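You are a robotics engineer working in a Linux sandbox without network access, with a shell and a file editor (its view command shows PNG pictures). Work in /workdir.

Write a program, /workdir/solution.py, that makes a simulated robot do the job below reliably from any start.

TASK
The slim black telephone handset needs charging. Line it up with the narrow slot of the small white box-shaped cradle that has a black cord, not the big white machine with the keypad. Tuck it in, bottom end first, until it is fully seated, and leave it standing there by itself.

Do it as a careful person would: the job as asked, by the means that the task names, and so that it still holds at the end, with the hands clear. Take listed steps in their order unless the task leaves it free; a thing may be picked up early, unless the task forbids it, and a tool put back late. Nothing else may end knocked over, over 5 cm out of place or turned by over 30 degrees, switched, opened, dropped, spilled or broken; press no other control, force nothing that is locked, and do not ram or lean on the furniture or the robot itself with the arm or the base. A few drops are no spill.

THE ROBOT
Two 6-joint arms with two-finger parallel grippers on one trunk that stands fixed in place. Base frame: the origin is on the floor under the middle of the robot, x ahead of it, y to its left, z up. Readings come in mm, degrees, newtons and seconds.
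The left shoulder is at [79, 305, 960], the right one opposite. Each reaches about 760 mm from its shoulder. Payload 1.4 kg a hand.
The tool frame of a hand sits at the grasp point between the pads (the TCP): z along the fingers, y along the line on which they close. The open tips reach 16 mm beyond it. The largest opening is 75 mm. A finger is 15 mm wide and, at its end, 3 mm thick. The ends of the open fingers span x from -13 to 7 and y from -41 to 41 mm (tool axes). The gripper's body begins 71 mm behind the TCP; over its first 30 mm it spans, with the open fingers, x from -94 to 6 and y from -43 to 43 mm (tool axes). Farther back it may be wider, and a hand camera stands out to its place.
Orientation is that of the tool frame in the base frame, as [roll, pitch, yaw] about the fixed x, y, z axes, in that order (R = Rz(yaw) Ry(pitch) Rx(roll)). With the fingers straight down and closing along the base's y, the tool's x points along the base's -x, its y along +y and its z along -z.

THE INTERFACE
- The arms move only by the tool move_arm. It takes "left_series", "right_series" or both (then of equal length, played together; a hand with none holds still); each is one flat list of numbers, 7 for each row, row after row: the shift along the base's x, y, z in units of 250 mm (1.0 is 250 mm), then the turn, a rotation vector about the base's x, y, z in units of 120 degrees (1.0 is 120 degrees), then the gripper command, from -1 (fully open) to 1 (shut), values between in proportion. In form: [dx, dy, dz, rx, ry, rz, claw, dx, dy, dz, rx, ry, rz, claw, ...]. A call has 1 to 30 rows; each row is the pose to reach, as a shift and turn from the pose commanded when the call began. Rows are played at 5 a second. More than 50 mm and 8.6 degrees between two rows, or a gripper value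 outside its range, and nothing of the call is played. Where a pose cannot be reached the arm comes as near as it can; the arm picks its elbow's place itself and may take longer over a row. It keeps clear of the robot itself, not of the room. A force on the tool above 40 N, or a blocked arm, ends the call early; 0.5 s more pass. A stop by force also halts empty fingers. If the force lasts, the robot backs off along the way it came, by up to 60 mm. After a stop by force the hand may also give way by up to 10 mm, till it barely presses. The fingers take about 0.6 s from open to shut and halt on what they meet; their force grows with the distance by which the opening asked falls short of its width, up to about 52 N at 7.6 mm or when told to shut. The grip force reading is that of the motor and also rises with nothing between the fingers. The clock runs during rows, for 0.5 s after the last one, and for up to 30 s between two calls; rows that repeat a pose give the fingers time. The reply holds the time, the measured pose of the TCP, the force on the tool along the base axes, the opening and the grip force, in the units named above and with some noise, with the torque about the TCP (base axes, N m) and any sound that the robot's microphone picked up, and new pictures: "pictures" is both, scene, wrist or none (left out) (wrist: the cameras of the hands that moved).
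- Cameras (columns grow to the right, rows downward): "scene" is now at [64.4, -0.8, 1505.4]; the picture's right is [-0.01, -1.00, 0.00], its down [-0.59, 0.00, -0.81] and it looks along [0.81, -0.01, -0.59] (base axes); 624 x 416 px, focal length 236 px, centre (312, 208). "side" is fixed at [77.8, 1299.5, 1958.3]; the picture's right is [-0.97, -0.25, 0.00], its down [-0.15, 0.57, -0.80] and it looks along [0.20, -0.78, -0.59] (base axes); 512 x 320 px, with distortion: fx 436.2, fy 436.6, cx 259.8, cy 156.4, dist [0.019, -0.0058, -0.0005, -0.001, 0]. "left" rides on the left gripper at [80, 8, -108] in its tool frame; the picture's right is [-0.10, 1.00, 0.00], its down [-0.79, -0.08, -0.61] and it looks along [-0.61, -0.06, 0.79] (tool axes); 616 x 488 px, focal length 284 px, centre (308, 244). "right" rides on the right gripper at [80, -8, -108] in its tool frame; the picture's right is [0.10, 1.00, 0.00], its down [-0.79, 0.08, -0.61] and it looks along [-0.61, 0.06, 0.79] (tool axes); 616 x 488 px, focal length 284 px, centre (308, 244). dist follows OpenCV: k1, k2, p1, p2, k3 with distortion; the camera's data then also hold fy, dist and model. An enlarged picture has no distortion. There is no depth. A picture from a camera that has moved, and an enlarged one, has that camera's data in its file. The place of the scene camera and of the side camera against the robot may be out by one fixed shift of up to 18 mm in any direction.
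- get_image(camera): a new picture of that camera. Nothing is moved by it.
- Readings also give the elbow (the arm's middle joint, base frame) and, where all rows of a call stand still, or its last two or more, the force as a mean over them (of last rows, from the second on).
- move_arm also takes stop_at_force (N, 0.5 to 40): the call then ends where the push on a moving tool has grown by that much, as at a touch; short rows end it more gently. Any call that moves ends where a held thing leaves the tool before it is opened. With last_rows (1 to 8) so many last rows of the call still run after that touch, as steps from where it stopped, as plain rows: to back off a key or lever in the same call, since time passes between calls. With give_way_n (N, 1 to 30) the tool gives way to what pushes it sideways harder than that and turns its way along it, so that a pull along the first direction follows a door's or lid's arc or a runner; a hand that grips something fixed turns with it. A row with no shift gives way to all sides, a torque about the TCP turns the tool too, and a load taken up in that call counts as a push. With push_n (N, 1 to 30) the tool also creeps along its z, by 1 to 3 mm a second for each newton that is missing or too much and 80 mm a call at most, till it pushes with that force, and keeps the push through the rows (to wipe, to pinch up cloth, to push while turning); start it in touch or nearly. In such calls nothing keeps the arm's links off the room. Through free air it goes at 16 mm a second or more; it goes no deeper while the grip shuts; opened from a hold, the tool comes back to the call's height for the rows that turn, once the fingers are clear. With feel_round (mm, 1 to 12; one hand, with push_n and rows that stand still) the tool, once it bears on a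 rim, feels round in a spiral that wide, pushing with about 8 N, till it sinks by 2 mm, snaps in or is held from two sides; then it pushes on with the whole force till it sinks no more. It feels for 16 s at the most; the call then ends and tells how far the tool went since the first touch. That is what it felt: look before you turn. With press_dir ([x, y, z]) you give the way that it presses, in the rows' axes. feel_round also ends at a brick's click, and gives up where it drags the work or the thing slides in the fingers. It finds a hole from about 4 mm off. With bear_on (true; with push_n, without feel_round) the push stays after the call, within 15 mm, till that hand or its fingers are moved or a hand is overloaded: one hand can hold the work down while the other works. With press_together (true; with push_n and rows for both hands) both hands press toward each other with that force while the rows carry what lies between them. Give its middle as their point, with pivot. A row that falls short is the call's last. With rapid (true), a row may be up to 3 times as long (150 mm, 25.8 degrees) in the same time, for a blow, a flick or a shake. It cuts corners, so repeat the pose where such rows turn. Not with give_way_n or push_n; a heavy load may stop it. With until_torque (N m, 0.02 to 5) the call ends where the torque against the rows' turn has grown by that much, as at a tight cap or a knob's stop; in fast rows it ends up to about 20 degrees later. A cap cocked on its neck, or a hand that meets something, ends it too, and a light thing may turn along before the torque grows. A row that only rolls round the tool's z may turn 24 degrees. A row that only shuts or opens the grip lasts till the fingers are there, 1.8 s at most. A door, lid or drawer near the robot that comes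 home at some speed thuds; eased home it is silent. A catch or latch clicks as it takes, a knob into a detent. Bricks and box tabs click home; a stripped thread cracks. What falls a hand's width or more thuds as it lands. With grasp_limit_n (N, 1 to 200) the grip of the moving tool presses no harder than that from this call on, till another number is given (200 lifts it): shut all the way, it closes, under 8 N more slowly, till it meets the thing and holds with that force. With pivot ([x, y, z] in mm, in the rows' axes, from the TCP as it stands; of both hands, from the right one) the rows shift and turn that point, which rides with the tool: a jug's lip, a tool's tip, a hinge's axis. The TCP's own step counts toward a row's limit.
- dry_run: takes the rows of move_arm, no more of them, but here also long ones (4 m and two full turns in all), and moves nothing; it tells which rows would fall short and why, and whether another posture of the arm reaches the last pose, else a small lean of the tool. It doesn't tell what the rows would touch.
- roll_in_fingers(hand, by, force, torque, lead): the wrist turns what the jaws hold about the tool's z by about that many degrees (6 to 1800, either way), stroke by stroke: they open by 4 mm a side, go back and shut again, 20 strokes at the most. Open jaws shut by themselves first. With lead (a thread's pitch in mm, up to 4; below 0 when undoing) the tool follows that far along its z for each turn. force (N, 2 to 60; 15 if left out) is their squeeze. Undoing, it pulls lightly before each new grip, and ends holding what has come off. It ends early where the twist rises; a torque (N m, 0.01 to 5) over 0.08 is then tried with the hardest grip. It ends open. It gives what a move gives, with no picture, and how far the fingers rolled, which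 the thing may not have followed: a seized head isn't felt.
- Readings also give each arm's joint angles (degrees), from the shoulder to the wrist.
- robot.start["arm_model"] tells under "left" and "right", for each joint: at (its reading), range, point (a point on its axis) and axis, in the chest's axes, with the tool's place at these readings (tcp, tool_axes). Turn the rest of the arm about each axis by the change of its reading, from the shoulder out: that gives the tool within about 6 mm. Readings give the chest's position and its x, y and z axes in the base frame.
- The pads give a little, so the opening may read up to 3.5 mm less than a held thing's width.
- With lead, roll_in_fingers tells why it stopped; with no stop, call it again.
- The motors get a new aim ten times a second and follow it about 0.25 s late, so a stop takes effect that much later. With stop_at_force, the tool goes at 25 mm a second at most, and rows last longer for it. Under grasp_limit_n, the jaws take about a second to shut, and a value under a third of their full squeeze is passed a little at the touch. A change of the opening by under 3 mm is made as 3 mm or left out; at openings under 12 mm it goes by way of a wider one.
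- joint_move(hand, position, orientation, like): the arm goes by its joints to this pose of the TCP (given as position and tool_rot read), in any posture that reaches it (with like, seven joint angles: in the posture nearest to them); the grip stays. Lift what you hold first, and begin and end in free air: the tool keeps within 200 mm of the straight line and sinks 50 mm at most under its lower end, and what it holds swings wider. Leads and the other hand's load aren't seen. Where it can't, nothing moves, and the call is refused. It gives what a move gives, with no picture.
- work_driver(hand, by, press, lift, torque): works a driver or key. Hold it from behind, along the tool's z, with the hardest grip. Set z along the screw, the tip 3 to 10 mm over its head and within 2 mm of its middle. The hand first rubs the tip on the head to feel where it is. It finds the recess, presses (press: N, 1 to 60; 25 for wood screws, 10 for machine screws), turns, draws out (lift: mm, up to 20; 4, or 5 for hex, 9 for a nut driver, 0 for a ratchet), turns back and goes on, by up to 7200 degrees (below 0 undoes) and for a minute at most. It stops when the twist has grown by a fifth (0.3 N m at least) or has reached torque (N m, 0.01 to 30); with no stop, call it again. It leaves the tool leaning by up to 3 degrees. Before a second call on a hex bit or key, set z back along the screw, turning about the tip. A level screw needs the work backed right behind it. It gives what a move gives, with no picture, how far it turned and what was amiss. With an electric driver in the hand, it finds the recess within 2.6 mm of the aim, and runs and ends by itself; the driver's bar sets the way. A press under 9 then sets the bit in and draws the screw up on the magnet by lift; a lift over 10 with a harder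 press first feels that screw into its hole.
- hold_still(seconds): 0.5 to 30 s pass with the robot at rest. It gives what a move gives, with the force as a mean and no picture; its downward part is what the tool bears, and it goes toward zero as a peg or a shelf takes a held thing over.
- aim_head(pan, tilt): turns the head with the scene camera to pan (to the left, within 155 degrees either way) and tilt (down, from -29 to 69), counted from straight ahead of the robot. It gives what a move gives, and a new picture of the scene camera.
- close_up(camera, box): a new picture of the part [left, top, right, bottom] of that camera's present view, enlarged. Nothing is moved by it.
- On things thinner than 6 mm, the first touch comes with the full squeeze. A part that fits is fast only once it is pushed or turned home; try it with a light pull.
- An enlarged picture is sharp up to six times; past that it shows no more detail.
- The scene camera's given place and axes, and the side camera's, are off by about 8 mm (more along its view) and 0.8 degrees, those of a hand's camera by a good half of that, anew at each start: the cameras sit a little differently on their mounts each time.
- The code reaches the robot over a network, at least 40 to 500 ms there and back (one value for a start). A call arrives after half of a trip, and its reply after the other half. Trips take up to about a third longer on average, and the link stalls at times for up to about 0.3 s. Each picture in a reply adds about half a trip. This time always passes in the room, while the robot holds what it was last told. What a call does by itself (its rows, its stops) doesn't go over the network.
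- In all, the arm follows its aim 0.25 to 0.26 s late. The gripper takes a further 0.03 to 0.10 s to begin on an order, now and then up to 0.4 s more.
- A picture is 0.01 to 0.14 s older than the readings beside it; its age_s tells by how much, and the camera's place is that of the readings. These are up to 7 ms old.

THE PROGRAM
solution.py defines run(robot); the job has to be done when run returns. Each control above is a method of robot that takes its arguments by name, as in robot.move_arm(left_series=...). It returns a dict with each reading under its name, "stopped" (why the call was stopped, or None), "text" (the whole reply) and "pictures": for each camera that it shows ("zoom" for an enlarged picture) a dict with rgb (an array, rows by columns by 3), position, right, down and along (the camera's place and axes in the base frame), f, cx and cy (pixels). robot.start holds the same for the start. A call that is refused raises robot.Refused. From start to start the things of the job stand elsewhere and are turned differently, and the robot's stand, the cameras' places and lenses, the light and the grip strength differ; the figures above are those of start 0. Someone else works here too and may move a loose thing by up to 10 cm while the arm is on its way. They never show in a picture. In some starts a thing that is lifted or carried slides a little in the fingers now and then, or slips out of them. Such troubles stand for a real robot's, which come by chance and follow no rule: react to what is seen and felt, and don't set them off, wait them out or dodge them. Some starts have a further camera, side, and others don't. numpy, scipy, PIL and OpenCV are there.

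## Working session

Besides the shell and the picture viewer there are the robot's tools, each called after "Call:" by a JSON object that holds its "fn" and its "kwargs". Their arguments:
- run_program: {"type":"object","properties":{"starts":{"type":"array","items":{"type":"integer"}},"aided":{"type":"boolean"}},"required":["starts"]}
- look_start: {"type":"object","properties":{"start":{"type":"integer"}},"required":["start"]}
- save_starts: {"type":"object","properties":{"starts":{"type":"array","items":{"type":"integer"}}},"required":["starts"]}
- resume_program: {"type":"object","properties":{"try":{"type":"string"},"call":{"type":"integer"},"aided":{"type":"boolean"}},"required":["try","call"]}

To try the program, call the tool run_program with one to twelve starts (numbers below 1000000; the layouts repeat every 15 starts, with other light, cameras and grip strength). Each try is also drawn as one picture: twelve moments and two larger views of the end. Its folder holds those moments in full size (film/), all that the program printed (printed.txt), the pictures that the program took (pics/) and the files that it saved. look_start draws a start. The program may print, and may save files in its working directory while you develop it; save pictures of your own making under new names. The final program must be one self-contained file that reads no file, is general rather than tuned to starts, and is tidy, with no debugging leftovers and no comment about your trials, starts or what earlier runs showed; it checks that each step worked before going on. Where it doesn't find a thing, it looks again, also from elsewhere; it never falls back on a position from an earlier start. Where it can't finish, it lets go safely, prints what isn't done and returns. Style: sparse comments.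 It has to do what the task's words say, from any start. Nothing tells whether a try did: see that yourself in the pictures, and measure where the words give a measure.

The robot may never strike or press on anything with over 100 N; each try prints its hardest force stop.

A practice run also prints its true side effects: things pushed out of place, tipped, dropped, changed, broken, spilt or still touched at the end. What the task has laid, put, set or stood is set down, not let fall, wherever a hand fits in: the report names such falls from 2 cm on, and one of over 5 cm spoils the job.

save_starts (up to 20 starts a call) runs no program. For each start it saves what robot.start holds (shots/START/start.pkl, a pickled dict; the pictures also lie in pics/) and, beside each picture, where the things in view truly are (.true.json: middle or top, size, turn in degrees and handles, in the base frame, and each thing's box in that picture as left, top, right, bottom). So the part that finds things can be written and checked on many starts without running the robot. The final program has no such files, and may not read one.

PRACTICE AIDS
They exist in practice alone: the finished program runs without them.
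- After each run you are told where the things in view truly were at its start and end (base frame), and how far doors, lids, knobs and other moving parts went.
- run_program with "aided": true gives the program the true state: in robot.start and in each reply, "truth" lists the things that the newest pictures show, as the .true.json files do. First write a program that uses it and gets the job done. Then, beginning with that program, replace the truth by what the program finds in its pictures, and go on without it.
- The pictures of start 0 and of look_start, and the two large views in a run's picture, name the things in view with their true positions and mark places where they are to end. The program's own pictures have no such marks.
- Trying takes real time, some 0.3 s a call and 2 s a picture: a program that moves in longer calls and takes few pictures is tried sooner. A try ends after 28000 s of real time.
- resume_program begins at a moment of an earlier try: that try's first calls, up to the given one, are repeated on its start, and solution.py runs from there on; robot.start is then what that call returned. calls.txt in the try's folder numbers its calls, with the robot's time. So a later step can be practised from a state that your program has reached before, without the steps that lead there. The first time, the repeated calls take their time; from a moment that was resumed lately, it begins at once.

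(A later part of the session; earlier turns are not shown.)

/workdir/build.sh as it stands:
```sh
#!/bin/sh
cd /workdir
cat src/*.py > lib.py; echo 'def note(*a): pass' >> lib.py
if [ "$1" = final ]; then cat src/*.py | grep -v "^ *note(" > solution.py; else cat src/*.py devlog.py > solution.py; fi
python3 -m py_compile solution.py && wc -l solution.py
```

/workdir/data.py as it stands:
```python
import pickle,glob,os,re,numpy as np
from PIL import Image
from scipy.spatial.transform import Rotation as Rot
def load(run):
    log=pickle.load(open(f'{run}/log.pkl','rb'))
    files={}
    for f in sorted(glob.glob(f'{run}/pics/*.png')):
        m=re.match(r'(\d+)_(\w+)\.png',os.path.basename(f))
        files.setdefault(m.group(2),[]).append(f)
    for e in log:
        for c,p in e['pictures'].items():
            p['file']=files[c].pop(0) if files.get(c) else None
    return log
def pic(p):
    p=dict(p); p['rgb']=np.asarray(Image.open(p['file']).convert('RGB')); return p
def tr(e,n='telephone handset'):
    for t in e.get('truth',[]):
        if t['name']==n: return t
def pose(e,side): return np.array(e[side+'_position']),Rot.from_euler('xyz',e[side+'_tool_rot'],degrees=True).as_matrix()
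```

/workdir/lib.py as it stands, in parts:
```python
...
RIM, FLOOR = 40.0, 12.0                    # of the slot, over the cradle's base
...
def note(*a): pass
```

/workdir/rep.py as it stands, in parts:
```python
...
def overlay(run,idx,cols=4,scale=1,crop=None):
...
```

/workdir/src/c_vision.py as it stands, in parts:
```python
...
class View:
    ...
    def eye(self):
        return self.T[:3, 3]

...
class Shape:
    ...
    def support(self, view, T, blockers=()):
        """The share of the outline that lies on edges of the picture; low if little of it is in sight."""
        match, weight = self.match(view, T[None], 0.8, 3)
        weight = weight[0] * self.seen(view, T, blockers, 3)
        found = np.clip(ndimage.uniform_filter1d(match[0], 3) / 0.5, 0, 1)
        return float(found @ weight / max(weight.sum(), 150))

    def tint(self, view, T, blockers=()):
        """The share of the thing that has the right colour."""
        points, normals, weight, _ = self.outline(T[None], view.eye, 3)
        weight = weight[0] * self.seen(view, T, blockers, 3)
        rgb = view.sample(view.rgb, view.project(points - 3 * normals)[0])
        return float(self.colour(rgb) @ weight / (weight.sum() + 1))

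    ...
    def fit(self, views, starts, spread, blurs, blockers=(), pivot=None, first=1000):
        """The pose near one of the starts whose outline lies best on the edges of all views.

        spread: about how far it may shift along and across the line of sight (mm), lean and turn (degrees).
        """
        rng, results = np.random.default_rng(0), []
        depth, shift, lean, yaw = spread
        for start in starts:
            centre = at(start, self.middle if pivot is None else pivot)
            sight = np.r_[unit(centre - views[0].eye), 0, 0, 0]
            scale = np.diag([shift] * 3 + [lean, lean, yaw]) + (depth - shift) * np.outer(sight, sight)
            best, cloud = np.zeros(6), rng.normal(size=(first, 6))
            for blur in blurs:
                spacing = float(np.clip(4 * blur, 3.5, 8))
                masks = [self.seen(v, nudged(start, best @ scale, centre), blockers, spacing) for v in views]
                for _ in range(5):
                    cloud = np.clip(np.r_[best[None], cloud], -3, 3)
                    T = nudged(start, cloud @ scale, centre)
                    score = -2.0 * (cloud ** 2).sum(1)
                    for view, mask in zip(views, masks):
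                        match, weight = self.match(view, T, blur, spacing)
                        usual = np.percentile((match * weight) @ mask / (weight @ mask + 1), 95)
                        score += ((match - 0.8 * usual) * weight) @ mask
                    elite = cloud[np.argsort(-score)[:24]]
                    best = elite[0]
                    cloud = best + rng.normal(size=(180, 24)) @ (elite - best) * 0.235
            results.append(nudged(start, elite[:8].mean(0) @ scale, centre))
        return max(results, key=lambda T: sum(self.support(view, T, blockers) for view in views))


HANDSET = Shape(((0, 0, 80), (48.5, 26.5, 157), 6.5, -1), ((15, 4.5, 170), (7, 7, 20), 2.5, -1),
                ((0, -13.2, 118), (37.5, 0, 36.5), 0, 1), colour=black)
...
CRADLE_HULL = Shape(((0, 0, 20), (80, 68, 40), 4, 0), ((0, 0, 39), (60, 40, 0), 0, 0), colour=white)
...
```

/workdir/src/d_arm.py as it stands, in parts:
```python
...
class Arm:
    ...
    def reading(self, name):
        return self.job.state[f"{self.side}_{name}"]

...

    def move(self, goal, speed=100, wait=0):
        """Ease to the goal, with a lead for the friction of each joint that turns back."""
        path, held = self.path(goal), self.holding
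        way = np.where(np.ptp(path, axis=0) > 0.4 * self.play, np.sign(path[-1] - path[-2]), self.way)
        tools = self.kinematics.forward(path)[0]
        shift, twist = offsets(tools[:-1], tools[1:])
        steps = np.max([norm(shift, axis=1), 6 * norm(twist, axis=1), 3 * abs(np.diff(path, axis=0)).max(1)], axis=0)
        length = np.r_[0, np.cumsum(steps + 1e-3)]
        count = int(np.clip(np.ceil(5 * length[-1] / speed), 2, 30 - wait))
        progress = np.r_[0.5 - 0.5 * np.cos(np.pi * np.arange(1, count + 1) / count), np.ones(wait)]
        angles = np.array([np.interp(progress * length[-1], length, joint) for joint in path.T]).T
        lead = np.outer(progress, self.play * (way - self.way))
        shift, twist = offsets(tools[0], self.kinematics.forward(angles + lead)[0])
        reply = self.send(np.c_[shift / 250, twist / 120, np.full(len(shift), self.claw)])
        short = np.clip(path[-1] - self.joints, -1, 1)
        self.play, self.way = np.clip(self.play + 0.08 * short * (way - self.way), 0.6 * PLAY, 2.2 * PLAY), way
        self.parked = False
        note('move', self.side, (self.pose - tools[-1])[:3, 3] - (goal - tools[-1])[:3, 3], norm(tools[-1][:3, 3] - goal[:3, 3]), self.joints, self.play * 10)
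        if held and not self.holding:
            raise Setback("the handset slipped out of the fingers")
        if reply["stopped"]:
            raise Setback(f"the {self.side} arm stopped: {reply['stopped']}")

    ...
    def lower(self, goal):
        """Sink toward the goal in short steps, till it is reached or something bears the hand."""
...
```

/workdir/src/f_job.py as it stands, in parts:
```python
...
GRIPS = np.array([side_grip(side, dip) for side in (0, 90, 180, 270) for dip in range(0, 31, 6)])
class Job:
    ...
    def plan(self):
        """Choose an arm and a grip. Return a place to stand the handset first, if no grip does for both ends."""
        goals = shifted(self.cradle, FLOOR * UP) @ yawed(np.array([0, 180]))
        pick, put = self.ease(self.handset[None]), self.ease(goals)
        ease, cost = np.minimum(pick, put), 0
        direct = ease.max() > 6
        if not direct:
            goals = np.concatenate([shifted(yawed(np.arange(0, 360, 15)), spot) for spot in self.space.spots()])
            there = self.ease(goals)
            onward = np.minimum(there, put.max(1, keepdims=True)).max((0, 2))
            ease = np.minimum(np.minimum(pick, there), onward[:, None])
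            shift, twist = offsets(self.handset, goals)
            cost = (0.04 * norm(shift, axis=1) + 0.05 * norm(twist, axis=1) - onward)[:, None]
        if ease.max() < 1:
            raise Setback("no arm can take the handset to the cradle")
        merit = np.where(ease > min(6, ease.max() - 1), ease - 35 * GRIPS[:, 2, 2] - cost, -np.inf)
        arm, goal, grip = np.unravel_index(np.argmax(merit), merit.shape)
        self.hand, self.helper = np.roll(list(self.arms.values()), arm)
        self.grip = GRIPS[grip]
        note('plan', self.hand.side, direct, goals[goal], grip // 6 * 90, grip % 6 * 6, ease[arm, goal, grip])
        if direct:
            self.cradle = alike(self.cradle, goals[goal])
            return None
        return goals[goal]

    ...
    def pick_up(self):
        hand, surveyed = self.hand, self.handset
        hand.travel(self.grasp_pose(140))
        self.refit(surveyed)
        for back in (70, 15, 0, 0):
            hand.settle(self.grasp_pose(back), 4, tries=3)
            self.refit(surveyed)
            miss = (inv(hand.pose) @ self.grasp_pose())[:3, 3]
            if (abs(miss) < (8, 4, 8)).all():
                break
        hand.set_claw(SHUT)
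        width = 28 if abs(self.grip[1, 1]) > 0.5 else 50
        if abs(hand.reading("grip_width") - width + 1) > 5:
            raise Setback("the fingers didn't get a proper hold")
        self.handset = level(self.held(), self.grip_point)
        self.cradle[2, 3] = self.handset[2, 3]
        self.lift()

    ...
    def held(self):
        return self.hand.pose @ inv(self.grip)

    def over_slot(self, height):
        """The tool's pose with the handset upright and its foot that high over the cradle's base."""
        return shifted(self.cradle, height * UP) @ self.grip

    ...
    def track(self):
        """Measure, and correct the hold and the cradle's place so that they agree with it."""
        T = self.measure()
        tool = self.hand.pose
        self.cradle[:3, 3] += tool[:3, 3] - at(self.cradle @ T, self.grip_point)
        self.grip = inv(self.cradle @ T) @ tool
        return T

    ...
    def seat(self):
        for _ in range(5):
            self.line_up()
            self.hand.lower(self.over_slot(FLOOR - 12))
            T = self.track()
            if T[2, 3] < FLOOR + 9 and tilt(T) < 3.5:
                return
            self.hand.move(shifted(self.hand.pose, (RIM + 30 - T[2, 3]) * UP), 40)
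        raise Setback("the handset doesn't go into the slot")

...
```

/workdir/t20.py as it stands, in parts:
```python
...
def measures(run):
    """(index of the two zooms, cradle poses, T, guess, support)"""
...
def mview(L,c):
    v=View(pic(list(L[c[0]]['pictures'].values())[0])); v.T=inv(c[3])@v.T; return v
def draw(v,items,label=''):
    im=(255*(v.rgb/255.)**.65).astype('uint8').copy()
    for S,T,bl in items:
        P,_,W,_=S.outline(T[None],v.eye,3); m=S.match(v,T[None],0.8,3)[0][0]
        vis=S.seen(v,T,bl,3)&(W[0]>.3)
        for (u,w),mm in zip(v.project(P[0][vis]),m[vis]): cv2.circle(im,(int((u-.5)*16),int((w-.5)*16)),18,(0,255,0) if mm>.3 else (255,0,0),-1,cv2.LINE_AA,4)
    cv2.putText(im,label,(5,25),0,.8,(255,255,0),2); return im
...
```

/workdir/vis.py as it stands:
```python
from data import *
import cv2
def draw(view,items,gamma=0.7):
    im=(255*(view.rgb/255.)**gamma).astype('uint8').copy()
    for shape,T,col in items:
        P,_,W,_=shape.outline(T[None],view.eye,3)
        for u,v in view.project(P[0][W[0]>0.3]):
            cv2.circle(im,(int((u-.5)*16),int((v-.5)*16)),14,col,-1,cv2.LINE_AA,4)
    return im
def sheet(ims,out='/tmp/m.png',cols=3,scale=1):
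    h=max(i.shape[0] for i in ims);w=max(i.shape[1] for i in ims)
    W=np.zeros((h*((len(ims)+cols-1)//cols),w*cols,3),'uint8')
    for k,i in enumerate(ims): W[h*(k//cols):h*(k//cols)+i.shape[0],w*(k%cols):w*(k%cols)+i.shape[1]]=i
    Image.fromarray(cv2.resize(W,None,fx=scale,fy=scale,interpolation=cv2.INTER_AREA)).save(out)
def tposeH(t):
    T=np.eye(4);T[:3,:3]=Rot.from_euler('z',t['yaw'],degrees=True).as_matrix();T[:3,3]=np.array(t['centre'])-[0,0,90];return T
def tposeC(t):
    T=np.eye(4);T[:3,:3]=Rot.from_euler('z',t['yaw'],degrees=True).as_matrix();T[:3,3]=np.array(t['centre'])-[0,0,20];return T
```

```bash
cd /workdir && python3 rep.py runs/014_start56 | grep -v "locate " | grep -v refit | cut -c1-220 | head -70
```

```text
13 survey <571.6 155.3 915.0 y138 t0.0,0.0> <539.4 -107.3 915.0 y1 t0.0,0.0>  TRUE H[593.0, 154.0, 1005.0] y135.0 C[550.0, -110.0, 935.0] y0.0
13 plan right False <555.0 55.0 915.0 y105 t0.0,0.0> 270 6 18.13 
25 setback the handset slipped out of the fingers 
37 survey <568.4 175.8 915.0 y157 t0.0,0.0> <538.4 -107.1 915.0 y1 t0.0,0.0>  TRUE H[587.0, 174.0, 1005.0] y156.0 C[550.0, -110.0, 935.0] y0.0
37 plan left False <505.0 5.0 915.0 y180 t0.0,0.0> 180 30 16.41 
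48 setback the handset slipped out of the fingers 
60 survey <581.3 183.4 915.0 y162 t0.0,0.0> <539.2 -107.3 915.0 y1 t0.0,0.0>  TRUE H[598.0, 181.0, 1005.0] y159.0 C[550.0, -110.0, 935.0] y0.0
60 plan left True <539.2 -107.3 927.0 y-179 t0.0,0.0> 180 6 6.63 
75 hold <599.6 182.9 1002.2 y162 t-1.9,-1.8> 0.99 0.94 2.99  TRUE H[601.0, 183.0, 1089.0] y163.0
77 stations [120.  30. 420. -32.] [155.  25. 490. -32.] 7.67 15.94 35.00 
81 rough <539.9 -100.3 913.4 y-179 t1.0,1.1> <540.2 -75.2 961.8 y-179 t0.1,0.8> 0.76 
88 measure <5.5 26.2 83.8 y2 t-1.8,3.2> <-3.6 3.4 61.0 y-1 t0.9,1.2> [0.74 1.00]  TRUE t2 y-179.0 err[19.4 57.1 -0.4]
93 measure <3.4 0.2 63.2 y1 t0.2,-1.0> <0.8 -2.3 63.1 y0 t-0.0,-0.2> [0.99 1.00]  TRUE t2 y180.0 err[ 2.7 -1.1 -0.8]
108 measure <-2.1 -2.3 22.9 y0 t0.5,0.5> <-0.3 0.2 11.4 y-0 t0.6,0.5> [0.83 0.63]  TRUE t1 y179.0 err[-3.3 -6.  10.9]
115 measure <1.2 -2.2 39.0 y2 t-1.1,-1.0> <1.2 -3.5 47.7 y0 t-1.4,-0.8> [1.00 1.00]  TRUE t2 y180.0 err[-1.3 -0.5 -0. ]
126 measure <-1.4 2.6 23.7 y-1 t1.1,0.6> <-2.3 1.0 10.5 y0 t0.6,0.6> [0.83 0.62]  TRUE t1 y178.0 err[-1.5  1.9 11.6]
133 measure <1.1 -8.4 40.6 y3 t-2.3,-1.2> <3.9 -6.8 52.8 y0 t-1.8,-1.1> [1.00 1.00]  TRUE t2 y182.0 err[ -2.4 -10.9   0.6]
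138 measure <1.1 4.2 59.2 y-1 t-0.2,-0.0> <-0.5 1.1 60.8 y-0 t0.1,-0.1> [1.00 1.00]  TRUE t1 y179.0 err[ 0.9  7.4 -0.8]
155 measure <-3.6 -1.4 24.5 y-0 t0.9,1.2> <-2.4 0.5 10.5 y0 t0.6,0.7> [0.62 0.84]  TRUE t1 y180.0 err[-4.6 -5.9 12.5]
162 measure <-1.3 -0.1 50.7 y1 t0.1,-0.3> <-0.9 0.4 62.9 y0 t-0.1,0.1> [1.00 1.00]  TRUE t1 y181.0 err[-4.7 -1.3 -0.3]
168 measure <-1.0 1.9 37.8 y-0 t0.9,0.7> <-1.0 1.7 37.8 y0 t0.8,0.7> [0.99 1.00]  TRUE t1 y180.0 err[-1.9 -0.6  0.8]
174 measure <-0.4 -1.8 53.9 y0 t-0.8,0.0> <-0.9 -1.5 60.7 y-0 t-0.5,-0.2> [1.00 1.00]  TRUE t1 y180.0 err[-2.3 -1.6 -0.1]
186 measure <-0.2 1.9 24.7 y-1 t0.5,0.3> <-0.6 0.9 11.4 y-0 t0.5,0.5> [0.65 0.83]  TRUE t1 y180.0 err[-0.8  1.2 12.7]
187 setback the handset doesn't go into the slot 
190 hold <547.6 -106.8 985.7 y179 t-1.3,0.1> 0.99 0.90 16.60  TRUE H[548.0, -109.0, 1070.0] y177.0
192 hold <549.6 -107.5 1003.5 y179 t-1.4,-0.0> 0.98 0.92 0.24  TRUE H[549.0, -110.0, 1088.0] y177.0
217 survey <583.9 183.3 915.0 y162 t0.0,0.0> <535.2 -105.5 915.0 y-2 t0.0,0.0>  TRUE H[601.0, 181.0, 1005.0] y159.0 C[547.0, -109.0, 935.0] y-3.0
217 plan left True <535.2 -105.5 927.0 y178 t0.0,0.0> 180 12 7.40 
230 hold <608.2 181.6 1002.7 y162 t-2.0,-3.7> 0.97 0.98 3.30  TRUE H[606.0, 180.0, 1087.0] y163.0
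231 stations [120.  25. 490. -32.] [155.  25. 490. -32.] 4.05 15.46 35.00 
235 rough <540.2 -97.9 916.3 y179 t1.1,0.6> <536.7 -83.1 1001.0 y-176 t4.5,-3.1> 0.63 
243 measure <-3.2 6.3 62.4 y3 t-1.8,3.6> <0.1 2.3 62.0 y-0 t0.2,0.1> [1.00 0.99]  TRUE t4 y183.0 err[ 4.  18.3 -0.8]
249 measure <-1.9 5.5 62.3 y-0 t1.0,0.8> <-2.5 2.7 67.2 y-0 t0.7,0.5> [1.00 0.97]  TRUE t1 y180.0 err[-1.7  6.9  0.3]
254 measure <2.3 -0.6 62.5 y0 t-0.2,0.1> <2.4 0.5 61.9 y-0 t-0.1,-0.2> [0.98 0.99]  TRUE t0 y180.0 err[ 3.5 -1.3 -0.5]
267 measure <-1.0 2.6 15.7 y179 t2.2,-1.6> <-3.0 1.5 12.8 y0 t0.8,0.8> [0.66 0.76]  TRUE t1 y180.0 err[-6.4 -2.1  3.6]
274 measure <-4.5 0.5 11.6 y-1 t-0.5,0.8> <-1.0 2.6 15.7 y-1 t2.2,-1.6> [0.95 0.97]  TRUE t0 y180.0 err[-7.3  1.  -0.4]
end clock 459.9
```

```bash
cd /workdir && cat t20.py; python3 rep.py runs/014_start56 m 94 109 | cut -c1-200 | grep -v " move "; python3 rep.py runs/014_start67 m 40 42 | cut -c1-200
```

```text
from rep import *
def measures(run):
    """(index of the two zooms, cradle poses, T, guess, support)"""
    L=load(run); N=pickle.load(open(run+'/notes.pkl','rb')); out=[]; cv=[]
    for n in N:
        if n[1]=='cradle_view': cv.append(n)
        if n[1]=='measure':
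            b=cv[-1]; a=[c for c in cv if c[0]<b[0] and any(L[j]['call']=='move_arm' for j in range(c[0],b[0]))][-1]
            out.append((a,b,n))
    return L,out
def mview(L,c):
    v=View(pic(list(L[c[0]]['pictures'].values())[0])); v.T=inv(c[3])@v.T; return v
def draw(v,items,label=''):
    im=(255*(v.rgb/255.)**.65).astype('uint8').copy()
    for S,T,bl in items:
        P,_,W,_=S.outline(T[None],v.eye,3); m=S.match(v,T[None],0.8,3)[0][0]
        vis=S.seen(v,T,bl,3)&(W[0]>.3)
        for (u,w),mm in zip(v.project(P[0][vis]),m[vis]): cv2.circle(im,(int((u-.5)*16),int((w-.5)*16)),18,(0,255,0) if mm>.3 else (255,0,0),-1,cv2.LINE_AA,4)
    cv2.putText(im,label,(5,25),0,.8,(255,255,0),2); return im
if __name__=='__main__':
    ims=[]
    for run,idx in (('runs/011_start56',86),('runs/011_start51',67),('runs/011_start51',155),('runs/011_start51',38)):
        L,M=measures(run)
        a,b,n=[m for m in M if m[2][0]==idx][0]
        for c in (a,b):
            v=mview(L,c); ims.append(draw(v,[(HANDSET,n[2],[(CRADLE_HULL,np.eye(4),0)])],f'{run[-2:]} {c[0]}')[:,130:490])
    sheet(ims,cols=4,scale=1)
  94 t185 l d[ 1.   0.1 -6. ] w[ 0.6 -1.1 -1.2] n3 -> [ 554.4 -106.6 1113.1] g27.6 
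  95 t186 l d[ 0.1  1.  -6. ] w[ 0.1 -0.1 -0.2] n2 -> [ 554.3 -105.9 1109.4] g27.6 
  96 t188 l d[ 0.4  1.9 -5.7] w[-0.5 -0.2  1.2] n2 -> [ 553.7 -104.  1104.3] g27.6 
  97 t189 l d[  2.4  -5.2 -18.5] w[ 1.1  1.2 -0.8] n2 -> [ 554.5 -105.2 1103.6] g27.6 
  98 t190 l d[ 0.  -0.4 -6. ] w[ 0.6  0.5 -0. ] n2 -> [ 553.9 -104.7 1093.8] g27.6 
  99 t191 l d[ 0.6 -0.9 -6. ] w[-0.2 -0.2  0.1] n2 -> [ 554.5 -105.1 1090.8] g27.6 
  100 t192 l d[ 0.2  1.1 -5.8] w[ 0.1 -0.2  0.7] n2 -> [ 554.9 -104.6 1084.8] g27.6 
  101 t193 l d[-0.5 -2.  -6.2] w[ 0.3 -0.1 -0.9] n2 -> [ 555.2 -106.7 1077. ] g27.6 
  102 t194 l d[-2.4  2.8  7.5] w[-1.5 -0.6  0.1] n2 -> [ 555.3 -105.8 1070.9] g27.6 
  103 t195 l d[-0.8  0.5 -6. ] w[ 0.6 -0.1 -0.2] n2 -> [ 555.4 -106.  1070.5] g27.6 
  104 t196 l d[ -2.4   2.  -11.3] w[1.5 1.9 0. ] n2 -> [ 553.7 -104.5 1070.3] g27.6 
105 cradle_view right <540.2 -103.8 914.0 y-179 t0.6,1.3> 0.94 
  106 t200 r d[-211.1   51.5    7.7] w[  1.4  -5.  -34.6] n11 -> [ 266.4 -312.  1156. ] g74.5 
108 cradle_view right <537.9 -100.2 897.5 y-179 t-0.3,2.1> 0.98 
108 measure <-2.1 -2.3 22.9 y0 t0.5,0.5> <-0.3 0.2 11.4 y-0 t0.6,0.5> [0.83 0.63]  TRUE t1 y179.0 err[-3.3 -6.  10.9]
  109 t206 l d[ 3.  -3.5 41.6] w[ 0.1  0.1 -0. ] n6 -> [ 551.6 -103.6 1108.7] g27.6 
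end clock 459.9
40 refit <529.9 150.2 927.6 y87 t-2.7,-0.4> 0.94 0.87  TRUE H[534.0, 158.0, 1005.0] y81.0
  41 t79 l d[0. 0. 0.] w[0. 0. 0.] n5 -> [ 529.2  155.2 1060.6] g54.5 
41 setback the fingers didn't get a proper hold 
  42 t81 l d[-2.9  1.5 85.1] w[-0.3 -0.6 -0. ] n7 -> [ 526.6  156.  1119.1] g54.5 
42 move left [ -2.6   0.8 -15.9] 0.36 [ 28.    0.6 114.1 -21.1 123.7  -0.1] [1.5 6.  4.9 4.8 2.7 2.9] 
end clock 181.4
```

```bash
cd /workdir && cat > t25.py <<'E'
from t20 import *
ims=[]
L,M=measures('runs/014_start56')
for idx in (108,126):
    a,b,n=[m for m in M if m[2][0]==idx][0]
    for c in (a,b):
        v=mview(L,c); ims.append(draw(v,[(HANDSET,n[2],[(CRADLE_HULL,np.eye(4),0)])],f'{c[0]}')[:,130:490])
sheet(ims,cols=4,scale=1)
E
python3 t25.py
```

```text
(no output)
```

View /tmp/m.png

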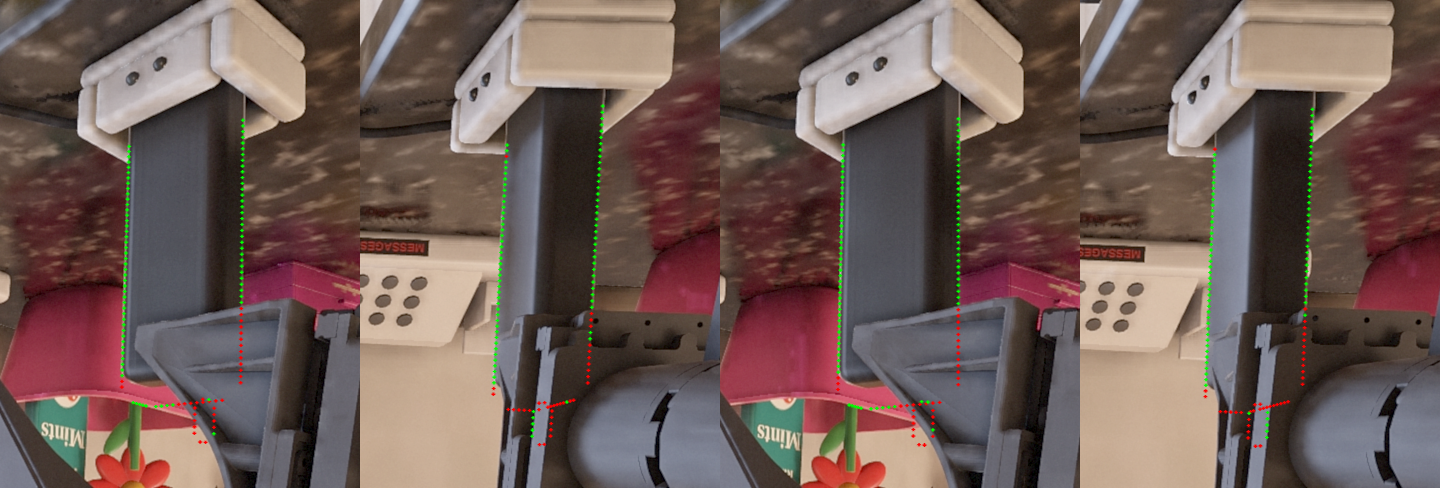

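```bash
cd /workdir && python3 -c "
from rep import *
overlay('runs/014_start67',[16,18,40],cols=3,scale=.8)"; cat t21.py | head -30
```

```text
from rep import *
import os
for run in sorted([r for r in glob.glob('runs/0*_start*') if r[5:8]>='007']):
    if not os.path.exists(run+'/log.pkl'): continue
    L=load(run); out=[]; ref=None
    for i,e in enumerate(L):
        if e['call']!='move_arm' or 'truth' not in e: continue
        k=[k for k in e['kw'] if 'series' in k][0]; side=k.split('_')[0]; r=np.reshape(e['kw'][k],(-1,7)); h=tr(e)
        if r[-1,6]<0.9 or not h: continue
        p=np.array(e[side+'_position']); d=p[2]-h['centre'][2]
        if not r[:,:6].any(): ref=d; last=0; z0=p[2]; out.append(f'| {i} grasp'); continue
        if ref is None: continue
        if e[side+'_grip_width']<10: out.append(f'{i}:OUT(up{p[2]-z0:.0f})'); ref=None; continue
        if abs(d-ref-last)>7: last=d-ref; out.append(f'{i}:{last:.0f}(up{p[2]-z0:.0f})')
    print(run[5:],' '.join(out))
```

View /tmp/m.png

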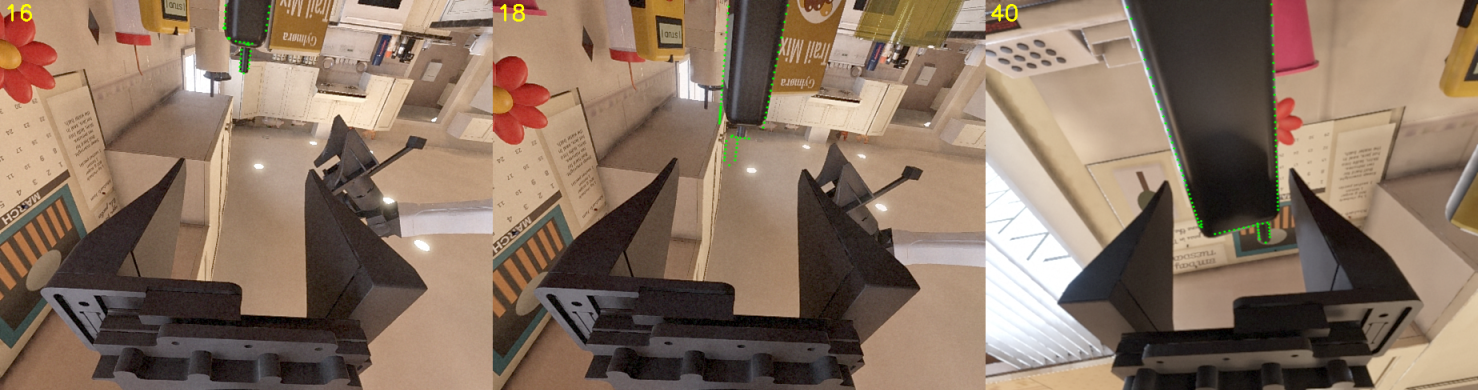

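```bash
cd /workdir && python3 - <<'E'
import re
def sub(f,a,b):
    s=open(f).read(); assert a in s,(f,a); open(f,'w').write(s.replace(a,b))
sub('src/c_vision.py',"return max(results, key=lambda T: sum(self.support(view, T, blockers) for view in views))",
"return max(results, key=lambda T: sum(self.support(view, T, blockers) + 0.3 * self.tint(view, T, blockers)\n                                              for view in views))")
sub('src/f_job.py',"""            self.hand.lower(self.over_slot(FLOOR - 12))
            T = self.track()
""","""            self.hand.lower(self.over_slot(FLOOR - 12))
            note('depth', inv(self.cradle) @ self.held())
            if (self.held() - self.cradle)[2, 3] < FLOOR + 7:
                return
            T = self.track()
""")
sub('src/f_job.py',"ease - 35 * GRIPS[:, 2, 2] - cost,","ease - 35 * GRIPS[:, 2, 2] + 25 * abs(GRIPS[:, 1, 1]) - cost,")
sub('src/f_job.py','if abs(hand.reading("grip_width") - width + 1) > 5:','if abs(hand.reading("grip_width") - width - 1) > 7:')
sub('src/d_arm.py',"""        count = int(np.clip(np.ceil(5 * length[-1] / speed), 2, 30 - wait))
""","""        if length[-1] > 750 and split:
            self.move(tools[4], speed, split=False)
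            return self.move(goal, speed, wait, split=False)
        count = int(np.clip(np.ceil(5 * length[-1] / speed), 2, 30 - wait))
""")
sub('src/d_arm.py',"def move(self, goal, speed=100, wait=0):","def move(self, goal, speed=100, wait=0, split=True):")
E
./build.sh
```

```text
996 solution.py
```

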